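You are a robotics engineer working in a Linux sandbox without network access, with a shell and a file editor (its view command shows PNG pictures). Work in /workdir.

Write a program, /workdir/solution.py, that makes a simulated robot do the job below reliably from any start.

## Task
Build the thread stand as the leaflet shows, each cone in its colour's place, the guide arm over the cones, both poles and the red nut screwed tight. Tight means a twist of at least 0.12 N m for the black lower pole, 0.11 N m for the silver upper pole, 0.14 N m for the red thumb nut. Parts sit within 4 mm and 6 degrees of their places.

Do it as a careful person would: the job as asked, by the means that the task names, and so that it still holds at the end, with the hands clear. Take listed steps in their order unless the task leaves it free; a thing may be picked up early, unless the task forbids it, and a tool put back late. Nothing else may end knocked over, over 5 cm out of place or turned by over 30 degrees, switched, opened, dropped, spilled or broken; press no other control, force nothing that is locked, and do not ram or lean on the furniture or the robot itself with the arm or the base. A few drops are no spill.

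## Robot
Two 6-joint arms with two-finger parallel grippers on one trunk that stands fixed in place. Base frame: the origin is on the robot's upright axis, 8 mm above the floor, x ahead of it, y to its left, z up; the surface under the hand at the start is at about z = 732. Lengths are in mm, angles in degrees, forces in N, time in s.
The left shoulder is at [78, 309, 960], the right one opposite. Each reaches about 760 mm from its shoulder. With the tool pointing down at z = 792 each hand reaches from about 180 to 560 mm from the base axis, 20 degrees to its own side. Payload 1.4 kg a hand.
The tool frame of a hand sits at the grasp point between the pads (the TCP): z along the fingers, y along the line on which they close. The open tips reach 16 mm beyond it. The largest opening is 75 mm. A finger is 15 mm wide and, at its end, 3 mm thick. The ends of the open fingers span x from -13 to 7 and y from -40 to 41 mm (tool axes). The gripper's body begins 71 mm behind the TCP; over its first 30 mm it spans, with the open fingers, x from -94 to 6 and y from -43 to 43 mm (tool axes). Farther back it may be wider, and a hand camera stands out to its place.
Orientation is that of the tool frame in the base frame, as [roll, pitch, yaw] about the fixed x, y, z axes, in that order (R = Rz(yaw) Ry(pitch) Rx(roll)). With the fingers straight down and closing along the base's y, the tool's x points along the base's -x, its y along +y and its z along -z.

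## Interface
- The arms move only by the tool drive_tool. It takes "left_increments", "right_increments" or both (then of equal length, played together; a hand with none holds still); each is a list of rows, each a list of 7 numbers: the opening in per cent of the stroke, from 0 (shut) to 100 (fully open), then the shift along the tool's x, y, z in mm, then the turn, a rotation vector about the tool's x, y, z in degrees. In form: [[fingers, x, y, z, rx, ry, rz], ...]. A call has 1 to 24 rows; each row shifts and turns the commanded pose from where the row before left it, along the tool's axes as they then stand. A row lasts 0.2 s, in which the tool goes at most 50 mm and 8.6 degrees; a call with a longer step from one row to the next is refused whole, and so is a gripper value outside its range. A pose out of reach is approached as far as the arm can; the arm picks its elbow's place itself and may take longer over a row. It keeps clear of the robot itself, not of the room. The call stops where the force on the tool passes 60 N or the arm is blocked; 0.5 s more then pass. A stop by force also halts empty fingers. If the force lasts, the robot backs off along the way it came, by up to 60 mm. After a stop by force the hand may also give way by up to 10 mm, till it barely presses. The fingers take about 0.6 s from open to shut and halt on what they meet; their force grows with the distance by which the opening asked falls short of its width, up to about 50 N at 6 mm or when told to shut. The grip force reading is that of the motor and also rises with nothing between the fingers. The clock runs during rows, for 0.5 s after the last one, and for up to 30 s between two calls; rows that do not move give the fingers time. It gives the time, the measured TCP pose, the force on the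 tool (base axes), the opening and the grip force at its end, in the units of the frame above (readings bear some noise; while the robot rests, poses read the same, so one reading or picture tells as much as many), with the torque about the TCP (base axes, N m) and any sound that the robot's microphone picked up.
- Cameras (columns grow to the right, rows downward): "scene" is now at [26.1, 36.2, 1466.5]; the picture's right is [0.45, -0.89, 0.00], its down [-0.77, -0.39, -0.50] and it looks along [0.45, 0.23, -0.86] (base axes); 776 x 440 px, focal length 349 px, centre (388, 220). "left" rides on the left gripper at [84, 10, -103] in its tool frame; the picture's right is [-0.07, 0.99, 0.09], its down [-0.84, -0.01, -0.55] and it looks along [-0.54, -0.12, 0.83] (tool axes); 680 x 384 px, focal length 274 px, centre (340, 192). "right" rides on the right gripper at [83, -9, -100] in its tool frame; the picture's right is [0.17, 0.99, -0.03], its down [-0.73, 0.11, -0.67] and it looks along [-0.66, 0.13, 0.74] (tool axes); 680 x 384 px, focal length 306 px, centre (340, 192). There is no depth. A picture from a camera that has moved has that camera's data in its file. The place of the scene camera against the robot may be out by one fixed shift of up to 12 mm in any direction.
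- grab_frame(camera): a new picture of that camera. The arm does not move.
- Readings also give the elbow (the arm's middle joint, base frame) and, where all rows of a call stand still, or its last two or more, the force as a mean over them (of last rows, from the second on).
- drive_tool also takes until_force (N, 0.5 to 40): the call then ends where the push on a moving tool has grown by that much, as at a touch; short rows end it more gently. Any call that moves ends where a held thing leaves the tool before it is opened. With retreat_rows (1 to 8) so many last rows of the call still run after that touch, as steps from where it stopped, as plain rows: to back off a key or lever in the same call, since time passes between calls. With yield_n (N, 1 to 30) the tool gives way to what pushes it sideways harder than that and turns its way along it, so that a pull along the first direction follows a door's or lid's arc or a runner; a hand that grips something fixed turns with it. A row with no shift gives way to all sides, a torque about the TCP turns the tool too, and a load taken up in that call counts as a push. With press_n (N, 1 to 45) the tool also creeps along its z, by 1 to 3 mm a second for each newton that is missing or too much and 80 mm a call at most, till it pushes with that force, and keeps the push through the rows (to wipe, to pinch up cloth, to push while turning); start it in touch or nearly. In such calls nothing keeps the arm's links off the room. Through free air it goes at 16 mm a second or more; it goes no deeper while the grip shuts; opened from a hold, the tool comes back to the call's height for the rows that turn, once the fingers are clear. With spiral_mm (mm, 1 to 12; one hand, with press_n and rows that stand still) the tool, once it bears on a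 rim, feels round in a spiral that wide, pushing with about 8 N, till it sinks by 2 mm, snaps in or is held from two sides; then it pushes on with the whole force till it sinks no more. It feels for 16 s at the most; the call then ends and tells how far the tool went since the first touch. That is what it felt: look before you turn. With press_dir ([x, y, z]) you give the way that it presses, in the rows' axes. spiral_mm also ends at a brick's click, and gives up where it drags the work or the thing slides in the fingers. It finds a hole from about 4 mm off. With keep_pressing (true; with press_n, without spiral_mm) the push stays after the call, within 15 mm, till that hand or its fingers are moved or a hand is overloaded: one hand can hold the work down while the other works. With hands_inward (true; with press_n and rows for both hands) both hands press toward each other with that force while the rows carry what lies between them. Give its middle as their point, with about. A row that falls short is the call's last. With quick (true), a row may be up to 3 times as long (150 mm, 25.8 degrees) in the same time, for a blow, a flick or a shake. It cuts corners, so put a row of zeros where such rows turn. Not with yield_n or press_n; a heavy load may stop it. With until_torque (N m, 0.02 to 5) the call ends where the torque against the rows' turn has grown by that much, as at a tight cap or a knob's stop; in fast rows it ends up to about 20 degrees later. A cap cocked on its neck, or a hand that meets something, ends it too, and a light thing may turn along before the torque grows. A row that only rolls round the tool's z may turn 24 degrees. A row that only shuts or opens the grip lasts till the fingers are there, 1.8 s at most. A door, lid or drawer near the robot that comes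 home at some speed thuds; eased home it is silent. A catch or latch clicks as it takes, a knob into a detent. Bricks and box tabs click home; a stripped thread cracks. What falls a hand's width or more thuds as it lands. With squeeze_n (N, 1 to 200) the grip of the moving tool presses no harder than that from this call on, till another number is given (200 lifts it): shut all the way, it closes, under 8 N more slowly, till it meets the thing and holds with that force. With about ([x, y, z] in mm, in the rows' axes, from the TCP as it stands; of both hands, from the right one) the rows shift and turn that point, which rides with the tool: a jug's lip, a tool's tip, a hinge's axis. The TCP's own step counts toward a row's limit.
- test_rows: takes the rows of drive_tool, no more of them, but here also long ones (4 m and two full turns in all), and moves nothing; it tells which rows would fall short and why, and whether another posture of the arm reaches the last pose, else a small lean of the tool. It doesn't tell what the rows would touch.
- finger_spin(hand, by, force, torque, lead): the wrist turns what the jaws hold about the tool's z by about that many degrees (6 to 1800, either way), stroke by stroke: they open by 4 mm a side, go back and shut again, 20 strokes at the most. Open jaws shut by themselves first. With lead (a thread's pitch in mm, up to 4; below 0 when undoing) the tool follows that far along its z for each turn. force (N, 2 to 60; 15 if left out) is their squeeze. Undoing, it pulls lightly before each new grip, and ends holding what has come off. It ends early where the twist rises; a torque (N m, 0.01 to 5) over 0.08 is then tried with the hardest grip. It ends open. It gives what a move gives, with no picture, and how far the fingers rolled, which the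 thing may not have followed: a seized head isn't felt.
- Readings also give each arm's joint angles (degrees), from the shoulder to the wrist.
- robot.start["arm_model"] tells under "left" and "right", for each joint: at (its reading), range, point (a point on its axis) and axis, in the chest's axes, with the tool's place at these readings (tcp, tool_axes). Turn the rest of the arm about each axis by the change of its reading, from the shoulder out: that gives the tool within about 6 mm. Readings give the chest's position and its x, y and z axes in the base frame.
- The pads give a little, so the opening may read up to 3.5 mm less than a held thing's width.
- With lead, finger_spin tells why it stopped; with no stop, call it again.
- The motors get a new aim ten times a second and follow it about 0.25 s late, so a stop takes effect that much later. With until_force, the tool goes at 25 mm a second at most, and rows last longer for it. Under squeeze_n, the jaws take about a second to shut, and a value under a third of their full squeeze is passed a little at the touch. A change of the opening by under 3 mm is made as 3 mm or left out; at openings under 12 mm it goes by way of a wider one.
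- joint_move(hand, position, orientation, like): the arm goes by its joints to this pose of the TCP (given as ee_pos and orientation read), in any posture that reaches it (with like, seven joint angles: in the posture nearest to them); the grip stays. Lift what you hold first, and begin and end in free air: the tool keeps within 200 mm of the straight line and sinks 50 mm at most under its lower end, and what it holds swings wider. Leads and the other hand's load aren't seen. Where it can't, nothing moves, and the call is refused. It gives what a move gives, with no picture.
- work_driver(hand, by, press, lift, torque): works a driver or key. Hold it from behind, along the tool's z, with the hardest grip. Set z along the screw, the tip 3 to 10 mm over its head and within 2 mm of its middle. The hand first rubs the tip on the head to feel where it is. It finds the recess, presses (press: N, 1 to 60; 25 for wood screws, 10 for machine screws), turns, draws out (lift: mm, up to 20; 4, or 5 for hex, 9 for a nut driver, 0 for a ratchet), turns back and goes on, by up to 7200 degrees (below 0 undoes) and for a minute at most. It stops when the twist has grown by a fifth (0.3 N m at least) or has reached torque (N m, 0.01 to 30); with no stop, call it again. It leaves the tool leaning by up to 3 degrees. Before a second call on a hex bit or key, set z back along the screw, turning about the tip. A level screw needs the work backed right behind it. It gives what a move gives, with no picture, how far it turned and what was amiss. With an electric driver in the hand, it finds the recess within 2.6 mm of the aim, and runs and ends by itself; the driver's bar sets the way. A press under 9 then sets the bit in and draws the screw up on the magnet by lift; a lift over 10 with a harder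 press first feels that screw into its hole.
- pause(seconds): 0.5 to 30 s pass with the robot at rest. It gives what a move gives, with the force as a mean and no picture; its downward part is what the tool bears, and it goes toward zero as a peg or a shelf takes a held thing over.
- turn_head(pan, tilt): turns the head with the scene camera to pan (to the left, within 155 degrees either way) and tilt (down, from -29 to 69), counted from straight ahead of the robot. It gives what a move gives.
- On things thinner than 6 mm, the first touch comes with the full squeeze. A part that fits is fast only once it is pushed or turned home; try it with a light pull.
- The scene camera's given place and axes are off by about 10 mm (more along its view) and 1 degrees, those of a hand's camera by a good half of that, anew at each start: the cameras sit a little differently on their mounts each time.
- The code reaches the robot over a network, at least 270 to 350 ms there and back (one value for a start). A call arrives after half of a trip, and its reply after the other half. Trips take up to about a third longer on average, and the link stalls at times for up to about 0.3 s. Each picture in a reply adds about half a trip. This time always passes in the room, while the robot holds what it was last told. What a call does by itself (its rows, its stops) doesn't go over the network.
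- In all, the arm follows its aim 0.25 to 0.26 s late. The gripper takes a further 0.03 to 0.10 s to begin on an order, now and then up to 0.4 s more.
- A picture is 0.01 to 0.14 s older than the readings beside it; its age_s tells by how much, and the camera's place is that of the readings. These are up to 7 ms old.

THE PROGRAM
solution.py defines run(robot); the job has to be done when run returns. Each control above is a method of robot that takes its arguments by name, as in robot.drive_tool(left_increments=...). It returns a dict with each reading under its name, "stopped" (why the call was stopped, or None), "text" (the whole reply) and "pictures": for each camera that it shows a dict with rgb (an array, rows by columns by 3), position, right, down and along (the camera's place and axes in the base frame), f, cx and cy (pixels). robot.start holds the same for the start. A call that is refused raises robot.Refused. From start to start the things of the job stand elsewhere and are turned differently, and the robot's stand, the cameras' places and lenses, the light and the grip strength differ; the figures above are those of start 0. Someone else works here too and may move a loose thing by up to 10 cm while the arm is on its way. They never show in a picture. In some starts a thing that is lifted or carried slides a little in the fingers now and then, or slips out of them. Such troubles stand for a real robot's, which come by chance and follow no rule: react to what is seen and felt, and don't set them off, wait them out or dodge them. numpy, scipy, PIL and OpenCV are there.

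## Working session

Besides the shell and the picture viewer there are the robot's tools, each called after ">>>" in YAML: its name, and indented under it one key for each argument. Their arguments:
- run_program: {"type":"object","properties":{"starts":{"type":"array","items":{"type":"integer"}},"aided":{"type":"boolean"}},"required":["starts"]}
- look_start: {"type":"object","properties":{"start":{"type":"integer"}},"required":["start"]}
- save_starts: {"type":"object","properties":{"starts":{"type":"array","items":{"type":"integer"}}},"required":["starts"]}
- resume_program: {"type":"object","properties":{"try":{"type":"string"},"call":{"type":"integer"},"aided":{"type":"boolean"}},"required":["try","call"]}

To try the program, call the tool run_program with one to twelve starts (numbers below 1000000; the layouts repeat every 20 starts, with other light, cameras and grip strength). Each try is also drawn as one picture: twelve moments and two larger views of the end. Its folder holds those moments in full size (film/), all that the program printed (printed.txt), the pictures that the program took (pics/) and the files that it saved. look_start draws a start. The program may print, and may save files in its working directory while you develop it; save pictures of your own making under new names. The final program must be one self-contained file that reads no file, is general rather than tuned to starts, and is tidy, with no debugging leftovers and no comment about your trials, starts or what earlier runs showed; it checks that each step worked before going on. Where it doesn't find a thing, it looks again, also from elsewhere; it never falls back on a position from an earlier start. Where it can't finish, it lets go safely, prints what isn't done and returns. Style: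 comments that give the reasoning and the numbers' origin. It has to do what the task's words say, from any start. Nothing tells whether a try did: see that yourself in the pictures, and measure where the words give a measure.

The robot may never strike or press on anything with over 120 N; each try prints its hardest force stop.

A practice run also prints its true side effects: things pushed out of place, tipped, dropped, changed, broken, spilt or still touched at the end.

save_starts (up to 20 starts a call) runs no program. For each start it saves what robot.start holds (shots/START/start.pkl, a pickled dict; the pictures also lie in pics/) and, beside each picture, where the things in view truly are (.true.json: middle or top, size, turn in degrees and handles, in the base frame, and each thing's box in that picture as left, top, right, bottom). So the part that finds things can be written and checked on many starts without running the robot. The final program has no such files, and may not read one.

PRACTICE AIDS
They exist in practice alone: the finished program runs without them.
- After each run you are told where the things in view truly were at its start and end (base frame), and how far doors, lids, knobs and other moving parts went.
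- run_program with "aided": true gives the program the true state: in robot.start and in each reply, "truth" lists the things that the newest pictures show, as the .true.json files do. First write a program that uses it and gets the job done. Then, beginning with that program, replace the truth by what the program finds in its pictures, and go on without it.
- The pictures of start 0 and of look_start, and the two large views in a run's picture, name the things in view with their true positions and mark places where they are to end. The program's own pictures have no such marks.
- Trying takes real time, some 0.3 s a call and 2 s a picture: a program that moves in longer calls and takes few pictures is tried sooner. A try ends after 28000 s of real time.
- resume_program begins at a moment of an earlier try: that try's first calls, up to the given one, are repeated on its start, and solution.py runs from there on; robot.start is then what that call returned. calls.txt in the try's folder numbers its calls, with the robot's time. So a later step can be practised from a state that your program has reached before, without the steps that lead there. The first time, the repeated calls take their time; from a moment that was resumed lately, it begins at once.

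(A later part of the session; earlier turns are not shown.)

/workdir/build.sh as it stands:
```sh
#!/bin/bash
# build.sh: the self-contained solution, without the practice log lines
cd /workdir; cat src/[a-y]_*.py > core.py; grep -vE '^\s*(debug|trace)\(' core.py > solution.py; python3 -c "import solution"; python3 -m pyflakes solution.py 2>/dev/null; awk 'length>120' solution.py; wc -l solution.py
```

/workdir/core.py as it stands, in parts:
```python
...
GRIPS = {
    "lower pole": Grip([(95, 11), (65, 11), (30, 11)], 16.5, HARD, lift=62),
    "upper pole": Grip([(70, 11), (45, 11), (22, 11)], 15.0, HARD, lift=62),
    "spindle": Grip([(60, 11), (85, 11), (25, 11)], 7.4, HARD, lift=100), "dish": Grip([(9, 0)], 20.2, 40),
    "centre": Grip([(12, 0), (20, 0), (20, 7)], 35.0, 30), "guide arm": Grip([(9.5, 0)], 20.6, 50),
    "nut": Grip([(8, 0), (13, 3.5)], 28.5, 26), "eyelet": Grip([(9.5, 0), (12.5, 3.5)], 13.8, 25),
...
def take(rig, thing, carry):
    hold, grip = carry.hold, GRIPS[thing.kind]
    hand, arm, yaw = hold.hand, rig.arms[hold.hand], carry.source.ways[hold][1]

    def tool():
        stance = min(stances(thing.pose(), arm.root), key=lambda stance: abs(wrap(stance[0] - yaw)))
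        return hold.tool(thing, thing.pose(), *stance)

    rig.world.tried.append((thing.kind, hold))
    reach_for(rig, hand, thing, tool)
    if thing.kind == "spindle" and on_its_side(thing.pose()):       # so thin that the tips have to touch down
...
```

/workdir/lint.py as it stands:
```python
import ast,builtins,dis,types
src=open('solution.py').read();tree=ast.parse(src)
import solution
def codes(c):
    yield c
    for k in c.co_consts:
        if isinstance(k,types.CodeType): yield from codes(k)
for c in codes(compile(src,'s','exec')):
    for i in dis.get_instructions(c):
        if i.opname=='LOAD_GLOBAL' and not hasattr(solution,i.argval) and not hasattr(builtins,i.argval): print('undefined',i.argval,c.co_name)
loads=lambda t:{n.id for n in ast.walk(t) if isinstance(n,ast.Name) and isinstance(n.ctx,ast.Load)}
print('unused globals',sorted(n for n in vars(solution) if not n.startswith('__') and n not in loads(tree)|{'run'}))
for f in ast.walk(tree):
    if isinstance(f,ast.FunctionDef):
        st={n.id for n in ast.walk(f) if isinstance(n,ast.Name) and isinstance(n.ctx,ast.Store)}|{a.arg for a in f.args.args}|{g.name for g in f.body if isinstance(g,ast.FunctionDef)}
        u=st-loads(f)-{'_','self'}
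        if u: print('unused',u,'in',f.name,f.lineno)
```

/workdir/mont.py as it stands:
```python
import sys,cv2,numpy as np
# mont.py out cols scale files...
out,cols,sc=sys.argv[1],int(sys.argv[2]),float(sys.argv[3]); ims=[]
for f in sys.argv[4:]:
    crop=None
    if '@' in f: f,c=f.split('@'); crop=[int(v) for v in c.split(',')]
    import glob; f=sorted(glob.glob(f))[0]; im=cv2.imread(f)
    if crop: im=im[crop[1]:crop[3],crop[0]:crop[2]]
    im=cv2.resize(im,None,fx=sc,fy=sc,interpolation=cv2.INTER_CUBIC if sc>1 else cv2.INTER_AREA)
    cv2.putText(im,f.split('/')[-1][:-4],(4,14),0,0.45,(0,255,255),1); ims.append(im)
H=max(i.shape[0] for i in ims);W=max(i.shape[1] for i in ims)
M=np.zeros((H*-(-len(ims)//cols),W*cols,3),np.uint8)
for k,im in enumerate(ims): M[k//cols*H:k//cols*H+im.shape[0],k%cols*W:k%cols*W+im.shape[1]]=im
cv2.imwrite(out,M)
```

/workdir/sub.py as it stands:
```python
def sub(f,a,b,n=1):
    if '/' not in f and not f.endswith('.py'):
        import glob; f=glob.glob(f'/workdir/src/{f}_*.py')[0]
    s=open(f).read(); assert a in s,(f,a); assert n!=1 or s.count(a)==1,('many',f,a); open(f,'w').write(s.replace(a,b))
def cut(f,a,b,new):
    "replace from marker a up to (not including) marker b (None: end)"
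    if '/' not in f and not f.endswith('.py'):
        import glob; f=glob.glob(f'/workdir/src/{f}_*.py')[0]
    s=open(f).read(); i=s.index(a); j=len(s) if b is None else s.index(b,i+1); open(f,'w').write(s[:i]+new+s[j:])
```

View /workdir/chk0.png

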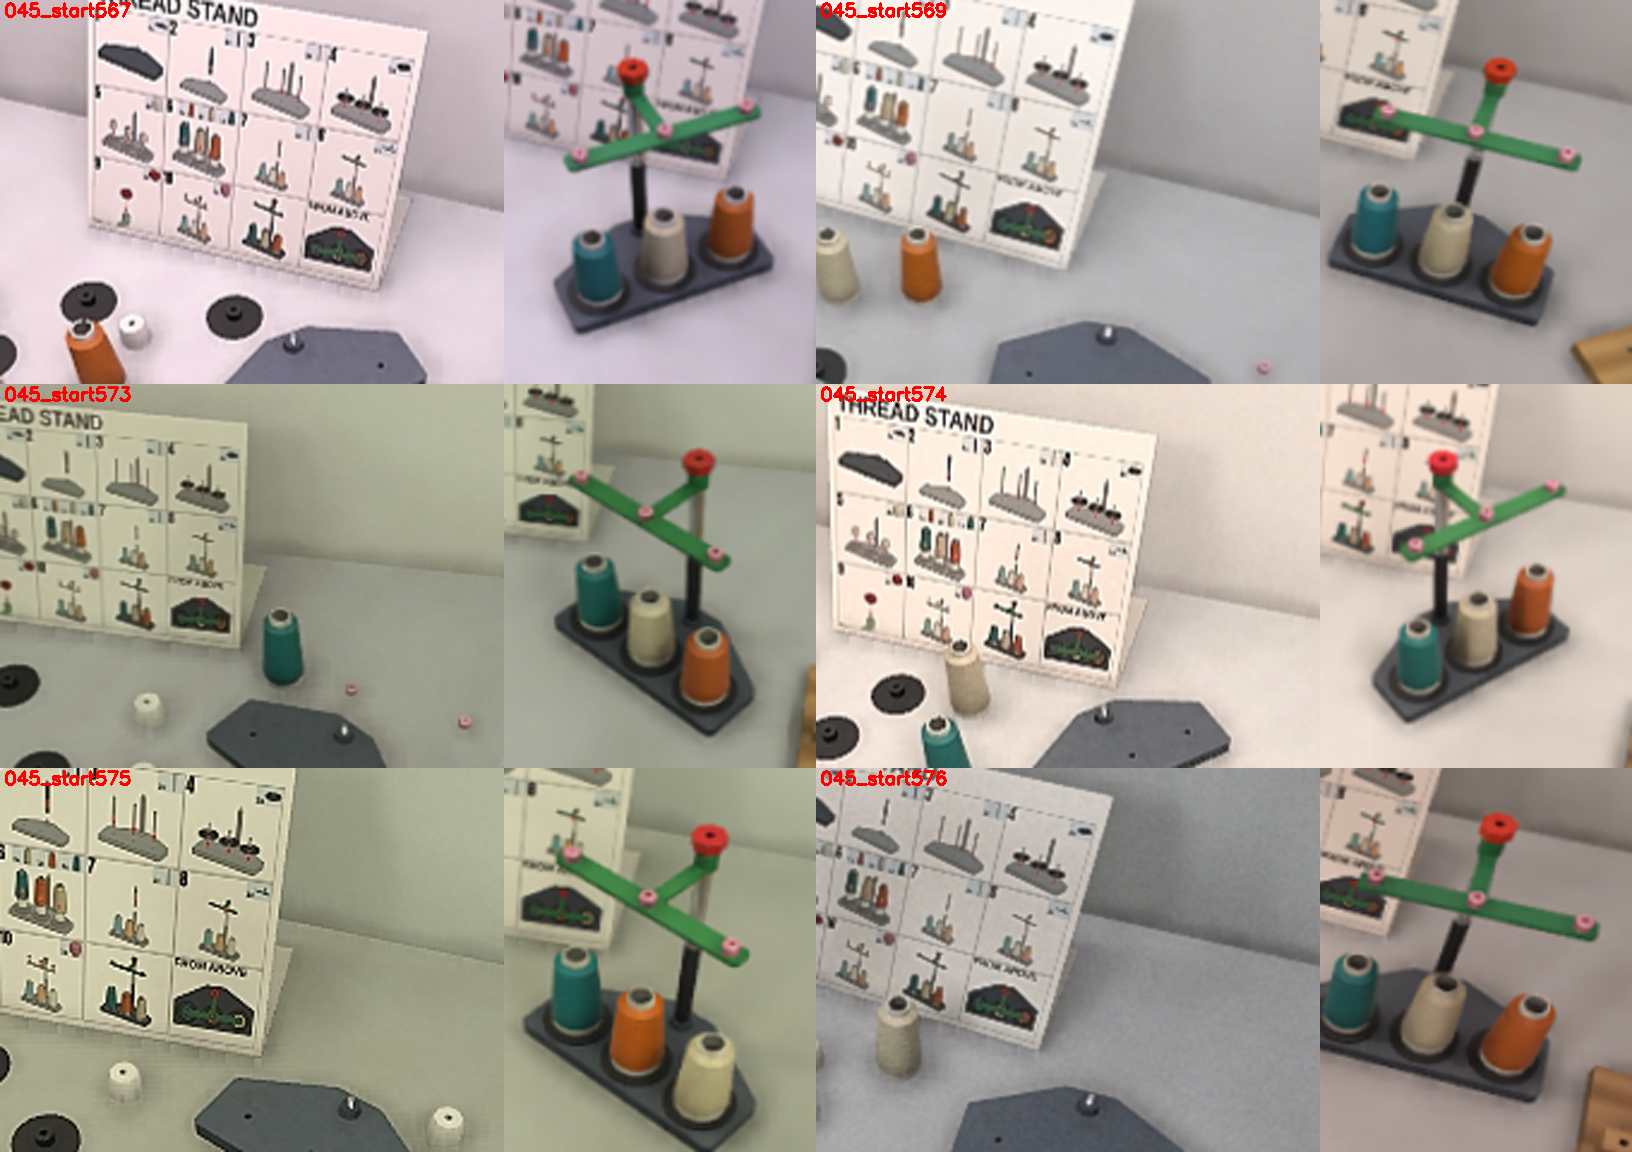

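```bash
cd /workdir && python3 - <<'E'
from sub import *
sub('i','''    hold, grip = carry.hold, GRIPS[thing.kind]
    hand, arm, yaw = hold.hand''','''    hold = carry.hold
    hand, arm, yaw = hold.hand''')
E
P=runs/045_start578/pics; python3 mont.py m.png 3 0.8 $P/429_scene.png@200,60,776,440 $P/435_right.png $P/439_scene.png@200,60,776,440 $P/446_right.png $P/457_right.png $P/459_right.png; for n in 435 446 457 459; do cut -c1-60 $P/${n}_right.json; done; grep -n "" runs/045_start578/calls.txt | sed -n 418,450p | cut -d: -f2 | tr '\n' ';'
```

```text
{"position": [191.2, 150.3, 826.1], "right": [-0.8038, 0.592
{"position": [191.8, 153.3, 825.5], "right": [-0.7999, 0.597
{"position": [191.7, 156.0, 825.5], "right": [-0.8014, 0.594
{"position": [202.9, 180.5, 782.2], "right": [-0.803, 0.5953
418 774.1 s grab_frame;419 775.4 s drive_tool;420 776.4 s drive_tool;421 777.4 s drive_tool;422 778.5 s drive_tool;423 779.5 s drive_tool;424 782.2 s drive_tool;425 783.8 s drive_tool;426 785.6 s drive_tool;427 790.8 s drive_tool;428 796.3 s drive_tool;429 796.7 s grab_frame;430 797.3 s grab_frame;431 799.2 s drive_tool;432 799.5 s grab_frame;433 800.8 s drive_tool;434 802.6 s drive_tool;435 806.3 s drive_tool;436 807.7 s drive_tool;437 809.1 s drive_tool;438 810.1 s drive_tool;439 810.5 s grab_frame;440 811.3 s grab_frame;441 813.6 s drive_tool;442 815.8 s drive_tool;443 816.1 s grab_frame;444 822.0 s drive_tool;445 827.7 s drive_tool;446 828.1 s grab_frame;447 831.3 s drive_tool;448 835.3 s drive_tool;449 835.6 s grab_frame;450 839.7 s drive_tool;
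```

View /workdir/m.png

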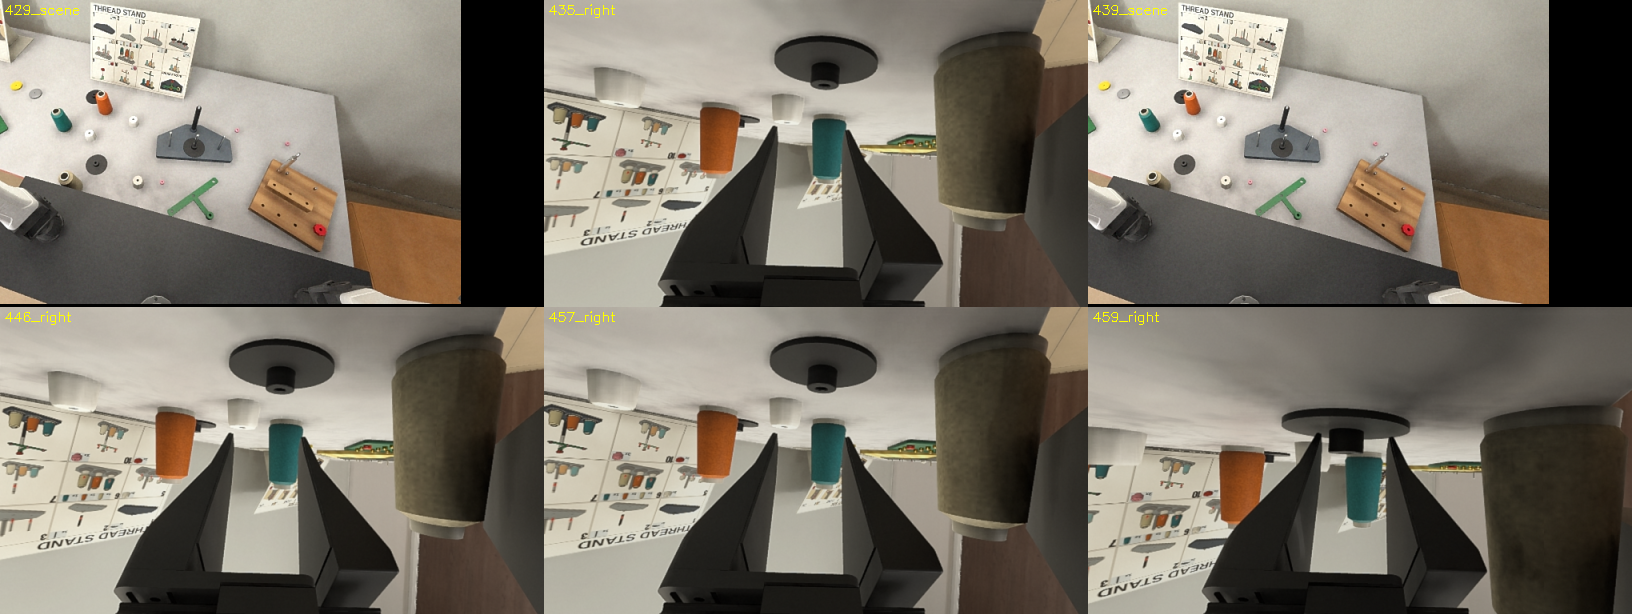

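```bash
cd /workdir && ./build.sh && python3 lint.py; wc -l solution.py; diff <(cat new45/solution.py) solution.py | head -150
```

```text
3046 solution.py
unused globals []
3046 solution.py
1704c1704
<     def __init__(self, world, hand, without=(), close_work=False, reserved=()):
---
>     def __init__(self, world, hand, without=(), close_work=False, reserved=(), slid=0.0):
1706c1706,1707
<         slowly and under the camera, need a third of the clearance. reserved: more bodies to avoid."""
---
>         slowly and under the camera, need a third of the clearance. reserved: more bodies to avoid.
>         slid: how far the arm's load may have slid down its axis unseen."""
1715c1716,1717
<         self.load = [] if held is None or held in without else [(held.shape, held.relative(), held.scale())]
---
>         self.load = [(held.shape, held.relative() @ pose(p=-Z * by), held.scale())
>                      for by in {0.0, slid} if held and held not in without]
1847c1849
<     def go(self, hand, T):
---
>     def go(self, hand, T, slid=0.0):
1853c1855
<         room = Room(self.world, hand)
---
>         room = Room(self.world, hand, slid=slid)
2118a2121,2122
> # A rod that slips on its way up sinks back into the rack, and may then be held by its very top. Its lift allows
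> # for that: a spindle stands 38 mm deep and can slide by 48 mm, a pole sits on a 10 mm peg and can slide by 33 mm.
2120,2123c2124,2126
<     "lower pole": Grip([(95, 11), (65, 11), (30, 11)], 16.5, HARD),
<     "upper pole": Grip([(70, 11), (45, 11), (22, 11)], 15.0, HARD),
<     # A spindle stands 38 mm deep in the rack, and has to clear it even if it slides down by 3 cm in the fingers.
<     "spindle": Grip([(60, 11), (85, 11), (25, 11)], 7.4, HARD, lift=75), "dish": Grip([(9, 0)], 20.2, 40),
---
>     "lower pole": Grip([(95, 11), (65, 11), (30, 11)], 16.5, HARD, lift=62),
>     "upper pole": Grip([(70, 11), (45, 11), (22, 11)], 15.0, HARD, lift=62),
>     "spindle": Grip([(60, 11), (85, 11), (25, 11)], 7.4, HARD, lift=100), "dish": Grip([(9, 0)], 20.2, 40),
2126c2129
<     "foot": Grip([(FOOT_TOP + 5.5, 0)], 23.0, HARD, lift=0), **{cone: Grip([(76, 9)], 46.0, 25) for cone in CONES},
---
>     "foot": Grip([(FOOT_TOP + 5.5, 0)], 23.0, HARD), **{cone: Grip([(76, 9)], 46.0, 25) for cone in CONES},
2221c2224
<         self.pose, self.ways, grip = T, {}, GRIPS[thing.kind]
---
>         self.pose, self.lift, self.ways, grip = T, lift, {}, GRIPS[thing.kind]
2240a2244,2249
> def present_stop(world, thing):
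>     """Where a part is now. A lying rod has nothing to be drawn out of."""
>     T, lift = thing.pose(), GRIPS[thing.kind].lift
>     return Stop(world, thing, T, min(lift, 45) if on_its_side(T) else lift)
> 
> 
2292c2301
<     source = Stop(world, thing, thing.pose(), GRIPS[thing.kind].lift)
---
>     source = present_stop(world, thing)
2405c2414
<     hold, grip = carry.hold, GRIPS[thing.kind]
---
>     hold = carry.hold
2428c2437
<     stopped = rig.line(hand, shifted(arm.pose(), Z * grip.lift), step=7)
---
>     stopped = rig.line(hand, shifted(arm.pose(), Z * carry.source.lift), step=7)
2431a2441,2442
>     if thing.kind in RODS:
>         rig.look(hand)      # to see how far it has slid
2554,2556c2565,2567
<     # A rod can slide down by 2 or 3 cm without falling out, so it is first looked at from higher up.
<     high = thing.kind in RODS and joint_room(arm.solve(aim(-34))) > 0
<     rig.go(hand, aim(-34 if high else -18))
---
>     # A rod can slide down by 4 cm without falling out, so it is first looked at from higher up.
>     heights = [up for up in (55, 34) if thing.kind in RODS and Room(world, hand).along([aim(-up), aim(-18)]) > 0] + [18]
>     rig.go(hand, aim(-heights[0]), 0 if on_its_side(thing.pose()) else heights[0] - 18)
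2565c2576
<     if high:
---
>     for up in heights[1:]:
2567c2578
<         rig.line(hand, aim(-18), step=6)
---
>         rig.line(hand, aim(-up), step=6)
2816c2827
<     source = Stop(rig.world, thing, thing.pose(), 30)
---
>     source = present_stop(rig.world, thing)
```

>>> run_program:
  starts: [581,582,583,584,585,586,588,590,591,592]

```text
start 581: the program ran to its end; ended at 1510 s after 787 calls; force stops 0; side effects: none; picture: runs/047_start581/film.png
truly, at the start (base frame, mm): steel spindle middle [485.0, -87.0, 792.0], turned -9.0 degrees; black cone dish middle [287.0, 704.0, 741.0], turned -115.0 degrees; white cone centre middle [353.0, 371.0, 747.0], turned 149.0 degrees; teal thread cone middle [276.0, 382.0, 784.0], turned -53.0 degrees; steel spindle middle [505.0, -130.0, 792.0], turned 1.0 degrees; black cone dish middle [494.0, 706.0, 741.0], turned 12.0 degrees; white cone centre middle [666.0, 202.0, 747.0], turned -164.0 degrees; cream thread cone middle [464.0, 428.0, 784.0], turned 108.0 degrees; steel spindle middle [524.0, -173.0, 792.0], turned 74.0 degrees; black cone dish middle [469.0, 583.0, 741.0], turned -77.0 degrees; white cone centre middle [268.0, 522.0, 747.0], turned 1.0 degrees; orange thread cone middle [324.0, 460.0, 784.0], turned 92.0 degrees; green guide arm middle [329.0, 194.0, 742.0], turned 90.0 degrees; pink thread eyelet middle [591.0, 38.0, 739.0], turned -14.0 degrees; pink thread eyelet middle [369.0, 13.0, 739.0], turned -57.0 degrees; pink thread eyelet middle [316.0, -72.0, 739.0], turned -15.0 degrees
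truly, at the end (base frame, mm): black cone dish middle [516.0, 91.0, 760.0], turned 160.0 degrees; teal thread cone middle [276.0, 382.0, 784.0], turned -53.0 degrees; steel spindle middle [525.0, 174.0, 788.0], turned 29.0 degrees; black cone dish middle [531.0, 256.0, 760.0], turned -43.0 degrees; white cone centre middle [532.0, 256.0, 782.0], turned -119.0 degrees; cream thread cone middle [632.0, 273.0, 756.0], turned -100.0 degrees; steel spindle middle [532.0, 256.0, 788.0], turned 119.0 degrees; black cone dish middle [524.0, 174.0, 760.0], turned -91.0 degrees; white cone centre middle [524.0, 174.0, 782.0], turned -3.0 degrees; orange thread cone middle [518.0, 90.0, 807.0], turned -5.0 degrees; green guide arm middle [329.0, 194.0, 742.0], turned 90.0 degrees; pink thread eyelet middle [591.0, 38.0, 739.0], turned -14.0 degrees; black lower pole middle [595.0, 167.0, 825.0], turned 30.0 degrees; silver upper pole middle [575.0, -97.0, 817.0], turned 67.0 degrees; red thumb nut middle [501.0, -218.0, 761.0], turned -65.0 degrees
Trying again: the left arm was stopped: stopped in row 6 (left hand): the held thing left the tool; the commanded pose is now the measured one
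Trying again: no hand can bring the cream cone to its seat
Trying again: no hand can bring the cream cone to its seat
Trying again: no hand can bring the cream cone to its seat
Trying again: no hand can bring the cream cone to its seat
Trying again: no hand can bring the cream cone to its seat
Trying again: no hand can bring the cream cone to its seat
Stopped: no hand can bring the cream cone to its seat. Not done: the cones, the upper pole, the guide arm, the nut, the eyelets, the last check.

start 582: the program ran to its end; ended at 2433 s after 1270 calls; force stops 0; side effects: none; picture: runs/047_start582/film.png
truly, at the start (base frame, mm): steel spindle middle [458.0, -99.0, 795.0], turned 79.0 degrees; black cone dish middle [296.0, 652.0, 744.0], turned -101.0 degrees; white cone centre middle [328.0, 338.0, 750.0], turned 179.0 degrees; teal thread cone middle [536.0, 478.0, 788.0], turned -7.0 degrees; steel spindle middle [487.0, -137.0, 795.0], turned -138.0 degrees; black cone dish middle [372.0, 577.0, 744.0], turned -140.0 degrees; white cone centre middle [287.0, 458.0, 750.0], turned -166.0 degrees; cream thread cone middle [444.0, 474.0, 788.0], turned -55.0 degrees; steel spindle middle [515.0, -175.0, 795.0], turned 152.0 degrees; black cone dish middle [570.0, 625.0, 744.0], turned -147.0 degrees; white cone centre middle [437.0, 362.0, 750.0], turned 143.0 degrees; orange thread cone middle [358.0, 433.0, 788.0], turned 54.0 degrees; green guide arm middle [330.0, 166.0, 745.0], turned 66.0 degrees; pink thread eyelet middle [483.0, 9.0, 743.0], turned 62.0 degrees; pink thread eyelet middle [297.0, -67.0, 743.0], turned -42.0 degrees; pink thread eyelet middle [321.0, 245.0, 743.0], turned -85.0 degrees
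truly, at the end (base frame, mm): black cone dish middle [465.0, 99.0, 763.0], turned -173.0 degrees; teal thread cone middle [473.0, 265.0, 811.0], turned -29.0 degrees; black cone dish middle [468.0, 182.0, 763.0], turned -173.0 degrees; cream thread cone middle [470.0, 183.0, 811.0], turned -88.0 degrees; black cone dish middle [471.0, 266.0, 763.0], turned -169.0 degrees; orange thread cone middle [467.0, 98.0, 811.0], turned 12.0 degrees; green guide arm middle [504.0, 181.0, 992.0], turned -91.0 degrees; pink thread eyelet middle [469.0, 265.0, 989.0], turned 22.0 degrees; pink thread eyelet middle [466.0, 98.0, 989.0], turned -3.0 degrees; pink thread eyelet middle [468.0, 181.0, 989.0], turned -56.0 degrees; black lower pole middle [540.0, 180.0, 829.0], turned -168.0 degrees; silver upper pole middle [540.0, 180.0, 947.0], turned -70.0 degrees; red thumb nut middle [540.0, 180.0, 1009.0], turned 31.0 degrees
The thread stand is built. Tightened to: lower pole 0.47 N m, nut 0.42 N m, upper pole 0.40 N m.

start 583: the program ran to its end; ended at 2390 s after 1284 calls; force stops 0; side effects: none; picture: runs/047_start583/film.png
truly, at the start (base frame, mm): steel spindle middle [514.0, -127.0, 807.0], turned -1.0 degrees; black cone dish middle [262.0, 609.0, 756.0], turned 55.0 degrees; white cone centre middle [393.0, 525.0, 762.0], turned -81.0 degrees; teal thread cone middle [321.0, 345.0, 799.0], turned 104.0 degrees; steel spindle middle [493.0, -170.0, 807.0], turned 146.0 degrees; black cone dish middle [377.0, 673.0, 756.0], turned -75.0 degrees; white cone centre middle [457.0, 595.0, 762.0], turned -127.0 degrees; cream thread cone middle [317.0, 442.0, 799.0], turned -126.0 degrees; steel spindle middle [471.0, -212.0, 807.0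], turned -95.0 degrees; black cone dish middle [547.0, 384.0, 756.0], turned -16.0 degrees; white cone centre middle [428.0, 411.0, 762.0], turned 104.0 degrees; orange thread cone middle [595.0, 536.0, 799.0], turned 153.0 degrees; green guide arm middle [338.0, 164.0, 757.0], turned 99.0 degrees; pink thread eyelet middle [451.0, 40.0, 754.0], turned 27.0 degrees; pink thread eyelet middle [488.0, -14.0, 754.0], turned -170.0 degrees; pink thread eyelet middle [396.0, 7.0, 754.0], turned 136.0 degrees
truly, at the end (base frame, mm): black cone dish middle [627.0, 109.0, 775.0], turned 46.0 degrees; teal thread cone middle [495.0, 215.0, 822.0], turned 85.0 degrees; black cone dish middle [497.0, 214.0, 775.0], turned -137.0 degrees; cream thread cone middle [562.0, 160.0, 822.0], turned 174.0 degrees; black cone dish middle [561.0, 161.0, 775.0], turned -25.0 degrees; orange thread cone middle [627.0, 109.0, 822.0], turned 113.0 degrees; green guide arm middle [584.0, 190.0, 1004.0], turned -39.0 degrees; pink thread eyelet middle [496.0, 214.0, 1001.0], turned 18.0 degrees; pink thread eyelet middle [561.0, 162.0, 1001.0], turned -150.0 degrees; pink thread eyelet middle [626.0, 109.0, 1001.0], turned 157.0 degrees; black lower pole middle [607.0, 218.0, 841.0], turned -77.0 degrees; silver upper pole middle [607.0, 218.0, 959.0], turned 68.0 degrees; red thumb nut middle [607.0, 218.0, 1021.0], turned -135.0 degrees; green rivet tray middle [327.0, 862.0, 752.0], turned -77.0 degrees
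Trying again: the dish is no longer where it was
The thread stand is built. Tightened to: lower pole 0.42 N m, nut 0.35 N m, upper pole 0.38 N m.

start 584: the program ran to its end; ended at 2400 s after 1276 calls; force stops 0; side effects: none; picture: runs/047_start584/film.png
truly, at the start (base frame, mm): steel spindle middle [399.0, -240.0, 807.0], turned -29.0 degrees; black cone dish middle [308.0, 540.0, 756.0], turned -38.0 degrees; white cone centre middle [299.0, 299.0, 762.0], turned 81.0 degrees; teal thread cone middle [388.0, 320.0, 799.0], turned 150.0 degrees; steel spindle middle [397.0, -287.0, 807.0], turned -129.0 degrees; black cone dish middle [454.0, 442.0, 756.0], turned -139.0 degrees; white cone centre middle [390.0, 222.0, 762.0], turned -140.0 degrees; orange thread cone middle [290.0, 366.0, 799.0], turned -27.0 degrees; steel spindle middle [396.0, -334.0, 807.0], turned 7.0 degrees; black cone dish middle [606.0, 488.0, 756.0], turned -72.0 degrees; white cone centre middle [568.0, 202.0, 762.0], turned 105.0 degrees; cream thread cone middle [577.0, 273.0, 799.0], turned -62.0 degrees; green guide arm middle [258.0, 56.0, 757.0], turned -95.0 degrees; pink thread eyelet middle [257.0, -145.0, 755.0], turned 89.0 degrees; pink thread eyelet middle [305.0, -54.0, 755.0], turned 59.0 degrees; black lower pole middle [480.0, -339.0, 833.0], turned -70.0 degrees
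truly, at the end (base frame, mm): black cone dish middle [495.0, -52.0, 775.0], turned -64.0 degrees; teal thread cone middle [458.0, 107.0, 822.0], turned 122.0 degrees; black cone dish middle [457.0, 108.0, 775.0], turned -167.0 degrees; orange thread cone middle [475.0, 30.0, 822.0], turned -125.0 degrees; black cone dish middle [476.0, 28.0, 775.0], turned -129.0 degrees; cream thread cone middle [496.0, -50.0, 822.0], turned -110.0 degrees; green guide arm middle [511.0, 36.0, 1001.0], turned -77.0 degrees; pink thread eyelet middle [495.0, -52.0, 998.0], turned 109.0 degrees; pink thread eyelet middle [477.0, 28.0, 998.0], turned 79.0 degrees; pink thread eyelet middle [457.0, 108.0, 998.0], turned -134.0 degrees; black lower pole middle [546.0, 45.0, 840.0], turned 114.0 degrees; silver upper pole middle [546.0, 45.0, 956.0], turned 157.0 degrees; red thumb nut middle [546.0, 45.0, 1018.0], turned 132.0 degrees; brass rivet cap middle [352.0, 660.0, 757.0], turned -98.0 degrees; brass rivet cap middle [316.0, 709.0, 757.0], turned -98.0 degrees; brass rivet cap middle [358.0, 703.0, 757.0], turned -98.0 degrees
The thread stand is built. Tightened to: lower pole 0.56 N m, nut 0.44 N m, upper pole 0.48 N m.

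start 585: the program ran to its end; ended at 2368 s after 1277 calls; force stops 0; side effects: none; picture: runs/047_start585/film.png
truly, at the start (base frame, mm): steel spindle middle [416.0, -225.0, 792.0], turned 64.0 degrees; black cone dish middle [374.0, 553.0, 740.0], turned 104.0 degrees; white cone centre middle [356.0, 151.0, 746.0], turned 78.0 degrees; cream thread cone middle [323.0, 381.0, 785.0], turned -160.0 degrees; steel spindle middle [411.0, -273.0, 792.0], turned 61.0 degrees; black cone dish middle [488.0, 509.0, 740.0], turned 167.0 degrees; white cone centre middle [635.0, 126.0, 746.0], turned -72.0 degrees; orange thread cone middle [527.0, 282.0, 785.0], turned 123.0 degrees; steel spindle middle [405.0, -320.0, 792.0], turned 51.0 degrees; black cone dish middle [641.0, 478.0, 740.0], turned -98.0 degrees; white cone centre middle [556.0, 348.0, 746.0], turned -150.0 degrees; teal thread cone middle [464.0, 348.0, 785.0], turned 148.0 degrees; green guide arm middle [357.0, -47.0, 741.0], turned -94.0 degrees; pink thread eyelet middle [264.0, -130.0, 739.0], turned 150.0 degrees; pink thread eyelet middle [620.0, -199.0, 739.0], turned -26.0 degrees; pink thread eyelet middle [569.0, -232.0, 739.0], turned -65.0 degrees
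truly, at the end (base frame, mm): black cone dish middle [505.0, 4.0, 760.0], turned 29.0 degrees; cream thread cone middle [525.0, 85.0, 808.0], turned 125.0 degrees; black cone dish middle [525.0, 86.0, 760.0], turned 132.0 degrees; orange thread cone middle [506.0, 6.0, 808.0], turned 98.0 degrees; black cone dish middle [484.0, -78.0, 760.0], turned -153.0 degrees; teal thread cone middle [484.0, -76.0, 808.0], turned 95.0 degrees; green guide arm middle [541.0, -6.0, 991.0], turned -104.0 degrees; pink thread eyelet middle [504.0, 3.0, 989.0], turned -165.0 degrees; pink thread eyelet middle [485.0, -79.0, 989.0], turned 12.0 degrees; pink thread eyelet middle [525.0, 85.0, 989.0], turned -91.0 degrees; black lower pole middle [576.0, -14.0, 827.0], turned 113.0 degrees; silver upper pole middle [576.0, -14.0, 946.0], turned -7.0 degrees; red thumb nut middle [576.0, -14.0, 1009.0], turned -137.0 degrees; parts rack middle [410.0, -297.0, 755.0], turned -97.0 degrees; green rivet tray middle [475.0, 763.0, 736.0], turned -96.0 degrees
The thread stand is built. Tightened to: lower pole 0.30 N m, nut 0.35 N m, upper pole 0.28 N m.

start 586: the program ran to its end; ended at 2281 s after 1234 calls; force stops 0; side effects: none; picture: runs/047_start586/film.png
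truly, at the start (base frame, mm): steel spindle middle [502.0, -99.0, 794.0], turned 23.0 degrees; black cone dish middle [323.0, 625.0, 744.0], turned -96.0 degrees; white cone centre middle [396.0, 362.0, 749.0], turned 21.0 degrees; teal thread cone middle [612.0, 385.0, 786.0], turned 166.0 degrees; steel spindle middle [486.0, -142.0, 794.0], turned -95.0 degrees; black cone dish middle [467.0, 543.0, 744.0], turned 95.0 degrees; white cone centre middle [634.0, 583.0, 749.0], turned 148.0 degrees; orange thread cone middle [509.0, 392.0, 786.0], turned -104.0 degrees; steel spindle middle [469.0, -186.0, 794.0], turned 145.0 degrees; black cone dish middle [607.0, 516.0, 744.0], turned 97.0 degrees; white cone centre middle [365.0, 458.0, 749.0], turned -10.0 degrees; cream thread cone middle [283.0, 494.0, 786.0], turned -163.0 degrees; green guide arm middle [309.0, 184.0, 745.0], turned -92.0 degrees; pink thread eyelet middle [317.0, -287.0, 742.0], turned 20.0 degrees; pink thread eyelet middle [344.0, -11.0, 742.0], turned -86.0 degrees; pink thread eyelet middle [391.0, -296.0, 742.0], turned 28.0 degrees
truly, at the end (base frame, mm): black cone dish middle [452.0, 69.0, 762.0], turned -161.0 degrees; teal thread cone middle [489.0, 228.0, 808.0], turned 144.0 degrees; black cone dish middle [490.0, 228.0, 762.0], turned 91.0 degrees; orange thread cone middle [471.0, 148.0, 808.0], turned -137.0 degrees; black cone dish middle [470.0, 148.0, 762.0], turned 62.0 degrees; cream thread cone middle [452.0, 69.0, 808.0], turned 94.0 degrees; green guide arm middle [505.0, 140.0, 985.0], turned -104.0 degrees; pink thread eyelet middle [452.0, 69.0, 983.0], turned 54.0 degrees; pink thread eyelet middle [490.0, 227.0, 983.0], turned -80.0 degrees; pink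 thread eyelet middle [471.0, 148.0, 983.0], turned 33.0 degrees; black lower pole middle [539.0, 131.0, 827.0], turned -42.0 degrees; silver upper pole middle [539.0, 131.0, 941.0], turned 20.0 degrees; red thumb nut middle [539.0, 131.0, 1002.0], turned 140.0 degrees
The thread stand is built. Tightened to: lower pole 0.41 N m, nut 0.30 N m, upper pole 0.26 N m.

start 588: the program ran to its end; ended at 2363 s after 1275 calls; force stops 0; side effects: none; picture: runs/047_start588/film.png
truly, at the start (base frame, mm): steel spindle middle [491.0, -155.0, 801.0], turned -53.0 degrees; black cone dish middle [387.0, 592.0, 749.0], turned 113.0 degrees; white cone centre middle [451.0, 470.0, 755.0], turned -3.0 degrees; teal thread cone middle [568.0, 455.0, 793.0], turned 136.0 degrees; steel spindle middle [477.0, -201.0, 801.0], turned -176.0 degrees; black cone dish middle [508.0, 601.0, 749.0], turned -82.0 degrees; white cone centre middle [652.0, 270.0, 755.0], turned -61.0 degrees; cream thread cone middle [342.0, 306.0, 793.0], turned 162.0 degrees; steel spindle middle [463.0, -246.0, 801.0], turned 22.0 degrees; black cone dish middle [636.0, 595.0, 749.0], turned -60.0 degrees; white cone centre middle [637.0, 59.0, 755.0], turned 62.0 degrees; orange thread cone middle [662.0, 384.0, 793.0], turned 20.0 degrees; green guide arm middle [362.0, 162.0, 750.0], turned -95.0 degrees; pink thread eyelet middle [327.0, -244.0, 748.0], turned 72.0 degrees; pink thread eyelet middle [364.0, 119.0, 748.0], turned 176.0 degrees; pink thread eyelet middle [637.0, -78.0, 748.0], turned 64.0 degrees
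truly, at the end (base frame, mm): black cone dish middle [487.0, 25.0, 768.0], turned 39.0 degrees; teal thread cone middle [500.0, 193.0, 816.0], turned 103.0 degrees; black cone dish middle [498.0, 193.0, 768.0], turned -126.0 degrees; cream thread cone middle [491.0, 109.0, 816.0], turned 138.0 degrees; black cone dish middle [492.0, 109.0, 768.0], turned -114.0 degrees; orange thread cone middle [487.0, 24.0, 816.0], turned -54.0 degrees; green guide arm middle [529.0, 106.0, 998.0], turned -93.0 degrees; pink thread eyelet middle [489.0, 24.0, 995.0], turned 108.0 degrees; pink thread eyelet middle [492.0, 108.0, 995.0], turned -179.0 degrees; pink thread eyelet middle [497.0, 192.0, 995.0], turned 117.0 degrees; black lower pole middle [566.0, 105.0, 835.0], turned -96.0 degrees; silver upper pole middle [565.0, 105.0, 953.0], turned 175.0 degrees; red thumb nut middle [565.0, 105.0, 1016.0], turned -12.0 degrees
Trying again: the orange cone is no longer where it was
The thread stand is built. Tightened to: lower pole 0.51 N m, nut 0.35 N m, upper pole 0.54 N m.

start 590: the program ran to its end; ended at 2495 s after 1360 calls; force stops 0; side effects: none; picture: runs/047_start590/film.png
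truly, at the start (base frame, mm): steel spindle middle [488.0, -85.0, 805.0], turned -149.0 degrees; black cone dish middle [327.0, 501.0, 755.0], turned 88.0 degrees; white cone centre middle [264.0, 381.0, 760.0], turned 169.0 degrees; orange thread cone middle [412.0, 523.0, 798.0], turned 138.0 degrees; steel spindle middle [482.0, -131.0, 805.0], turned 153.0 degrees; black cone dish middle [415.0, 605.0, 755.0], turned 108.0 degrees; white cone centre middle [284.0, 305.0, 760.0], turned -62.0 degrees; teal thread cone middle [518.0, 484.0, 798.0], turned -149.0 degrees; steel spindle middle [475.0, -177.0, 805.0], turned -20.0 degrees; black cone dish middle [512.0, 407.0, 755.0], turned -68.0 degrees; white cone centre middle [374.0, 313.0, 760.0], turned 74.0 degrees; cream thread cone middle [341.0, 375.0, 798.0], turned -52.0 degrees; green guide arm middle [337.0, 121.0, 756.0], turned 89.0 degrees; pink thread eyelet middle [527.0, -17.0, 753.0], turned -84.0 degrees; pink thread eyelet middle [360.0, -140.0, 753.0], turned 2.0 degrees; pink thread eyelet middle [618.0, -217.0, 753.0], turned -119.0 degrees
truly, at the end (base frame, mm): black cone dish middle [538.0, 104.0, 773.0], turned 85.0 degrees; orange thread cone middle [466.0, 250.0, 820.0], turned 103.0 degrees; black cone dish middle [502.0, 176.0, 773.0], turned 125.0 degrees; teal thread cone middle [501.0, 177.0, 820.0], turned 177.0 degrees; black cone dish middle [466.0, 250.0, 773.0], turned -54.0 degrees; cream thread cone middle [540.0, 104.0, 820.0], turned -86.0 degrees; green guide arm middle [534.0, 192.0, 998.0], turned -63.0 degrees; pink thread eyelet middle [503.0, 176.0, 996.0], turned -79.0 degrees; pink thread eyelet middle [540.0, 102.0, 996.0], turned -2.0 degrees; pink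 thread eyelet middle [465.0, 249.0, 996.0], turned -55.0 degrees; black lower pole middle [566.0, 209.0, 838.0], turned 0.0 degrees; silver upper pole middle [566.0, 209.0, 954.0], turned -41.0 degrees; red thumb nut middle [566.0, 208.0, 1015.0], turned 36.0 degrees; brass rivet cap middle [324.0, 806.0, 756.0], turned -86.0 degrees; brass rivet cap middle [320.0, 851.0, 756.0], turned -86.0 degrees
Trying again: the centre is no longer where it was
The thread stand is built. Tightened to: lower pole 0.38 N m, nut 0.46 N m, upper pole 0.52 N m.

start 591: the program ran to its end; ended at 2393 s after 1253 calls; force stops 0; side effects: none; picture: runs/047_start591/film.png
truly, at the start (base frame, mm): steel spindle middle [326.0, -199.0, 804.0], turned 152.0 degrees; black cone dish middle [227.0, 566.0, 753.0], turned 25.0 degrees; white cone centre middle [279.0, 111.0, 759.0], turned 117.0 degrees; teal thread cone middle [274.0, 391.0, 796.0], turned 11.0 degrees; steel spindle middle [330.0, -246.0, 804.0], turned -99.0 degrees; black cone dish middle [335.0, 510.0, 753.0], turned -88.0 degrees; white cone centre middle [260.0, 232.0, 759.0], turned 179.0 degrees; cream thread cone middle [289.0, 315.0, 796.0], turned -4.0 degrees; steel spindle middle [335.0, -293.0, 804.0], turned -82.0 degrees; black cone dish middle [521.0, 360.0, 753.0], turned -81.0 degrees; white cone centre middle [534.0, 530.0, 759.0], turned -80.0 degrees; orange thread cone middle [359.0, 347.0, 796.0], turned 69.0 degrees; green guide arm middle [290.0, -33.0, 754.0], turned -80.0 degrees; pink thread eyelet middle [439.0, -240.0, 751.0], turned -117.0 degrees; pink thread eyelet middle [236.0, 9.0, 756.0], turned -161.0 degrees; pink thread eyelet middle [567.0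, -61.0, 751.0], turned 44.0 degrees
truly, at the end (base frame, mm): black cone dish middle [465.0, 95.0, 772.0], turned -16.0 degrees; teal thread cone middle [466.0, 180.0, 819.0], turned -31.0 degrees; black cone dish middle [465.0, 13.0, 772.0], turned -129.0 degrees; cream thread cone middle [467.0, 93.0, 819.0], turned -96.0 degrees; black cone dish middle [467.0, 178.0, 772.0], turned -61.0 degrees; orange thread cone middle [467.0, 14.0, 819.0], turned 28.0 degrees; green guide arm middle [502.0, 95.0, 999.0], turned -90.0 degrees; pink thread eyelet middle [466.0, 178.0, 996.0], turned -52.0 degrees; pink thread eyelet middle [466.0, 94.0, 996.0], turned 154.0 degrees; pink thread eyelet middle [465.0, 11.0, 996.0], turned 62.0 degrees; black lower pole middle [538.0, 95.0, 837.0], turned 163.0 degrees; silver upper pole middle [538.0, 95.0, 954.0], turned 112.0 degrees; red thumb nut middle [537.0, 95.0, 1016.0], turned -61.0 degrees; brass rivet cap middle [262.0, 732.0, 753.0], turned -74.0 degrees; brass rivet cap middle [251.0, 771.0, 753.0], turned -74.0 degrees; brass rivet cap middle [307.0, 745.0, 753.0], turned -74.0 degrees
The thread stand is built. Tightened to: lower pole 0.33 N m, nut 0.28 N m, upper pole 0.34 N m.

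start 592: the program ran to its end; ended at 2301 s after 1278 calls; force stops 0; side effects: none; picture: runs/047_start592/film.png
truly, at the start (base frame, mm): steel spindle middle [459.0, -92.0, 807.0], turned -145.0 degrees; black cone dish middle [391.0, 454.0, 755.0], turned 149.0 degrees; white cone centre middle [456.0, 615.0, 760.0], turned -30.0 degrees; teal thread cone middle [540.0, 317.0, 800.0], turned 13.0 degrees; steel spindle middle [454.0, -141.0, 807.0], turned -30.0 degrees; black cone dish middle [655.0, 648.0, 755.0], turned -13.0 degrees; white cone centre middle [387.0, 661.0, 760.0], turned -112.0 degrees; cream thread cone middle [365.0, 280.0, 800.0], turned -88.0 degrees; steel spindle middle [450.0, -190.0, 807.0], turned 160.0 degrees; black cone dish middle [634.0, 461.0, 755.0], turned -88.0 degrees; white cone centre middle [636.0, 352.0, 760.0], turned 169.0 degrees; orange thread cone middle [513.0, 498.0, 800.0], turned 30.0 degrees; green guide arm middle [362.0, 143.0, 756.0], turned -81.0 degrees; pink thread eyelet middle [599.0, 49.0, 753.0], turned 89.0 degrees; pink thread eyelet middle [462.0, -295.0, 753.0], turned -40.0 degrees; pink thread eyelet middle [306.0, -233.0, 753.0], turned -104.0 degrees
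truly, at the end (base frame, mm): black cone dish middle [476.0, 46.0, 774.0], turned 123.0 degrees; teal thread cone middle [497.0, 215.0, 823.0], turned -4.0 degrees; black cone dish middle [486.0, 131.0, 774.0], turned -71.0 degrees; cream thread cone middle [487.0, 131.0, 823.0], turned -106.0 degrees; black cone dish middle [495.0, 216.0, 774.0], turned -105.0 degrees; orange thread cone middle [476.0, 46.0, 823.0], turned -27.0 degrees; green guide arm middle [523.0, 126.0, 1010.0], turned -96.0 degrees; pink thread eyelet middle [495.0, 215.0, 1007.0], turned 76.0 degrees; pink thread eyelet middle [486.0, 130.0, 1007.0], turned -18.0 degrees; pink thread eyelet middle [476.0, 44.0, 1007.0], turned -61.0 degrees; black lower pole middle [560.0, 123.0, 842.0], turned -99.0 degrees; silver upper pole middle [560.0, 123.0, 964.0], turned -111.0 degrees; red thumb nut middle [560.0, 123.0, 1028.0], turned -173.0 degrees
The thread stand is built. Tightened to: lower pole 0.53 N m, nut 0.44 N m, upper pole 0.50 N m.
```

```bash
cd /workdir && mkdir -p new47 && cp solution.py new47/ && cp -r src src_bak14 && python3 chk.py 047; ls runs/047_start581 | head; tail -40 runs/047_start581/calls.txt | cut -c1-220
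```

```text
calls.txt
film
film.png
pics
printed.txt
solution.py
748 1414.6 s drive_tool
749 1414.9 s grab_frame
750 1418.1 s drive_tool
751 1418.4 s grab_frame
752 1421.1 s drive_tool
753 1421.4 s grab_frame
754 1424.2 s drive_tool
755 1424.6 s grab_frame
756 1427.3 s drive_tool
757 1427.7 s grab_frame
758 1431.2 s drive_tool
759 1431.5 s grab_frame
760 1434.3 s drive_tool
761 1434.7 s grab_frame
762 1440.4 s drive_tool
763 1444.8 s drive_tool
764 1445.2 s grab_frame
765 1450.4 s drive_tool
766 1454.9 s drive_tool
767 1455.3 s grab_frame
768 1458.2 s drive_tool
769 1458.6 s grab_frame
770 1461.1 s drive_tool
771 1461.5 s grab_frame
772 1475.9 s drive_tool
773 1476.2 s grab_frame
774 1477.1 s grab_frame
775 1478.0 s grab_frame
776 1479.0 s grab_frame
777 1481.4 s turn_head
778 1481.7 s grab_frame
779 1484.3 s turn_head
780 1484.7 s grab_frame
781 1489.7 s drive_tool
782 1490.0 s grab_frame
783 1492.9 s drive_tool
784 1493.2 s grab_frame
785 1495.5 s drive_tool
786 1495.8 s grab_frame
787 1509.5 s drive_tool
```

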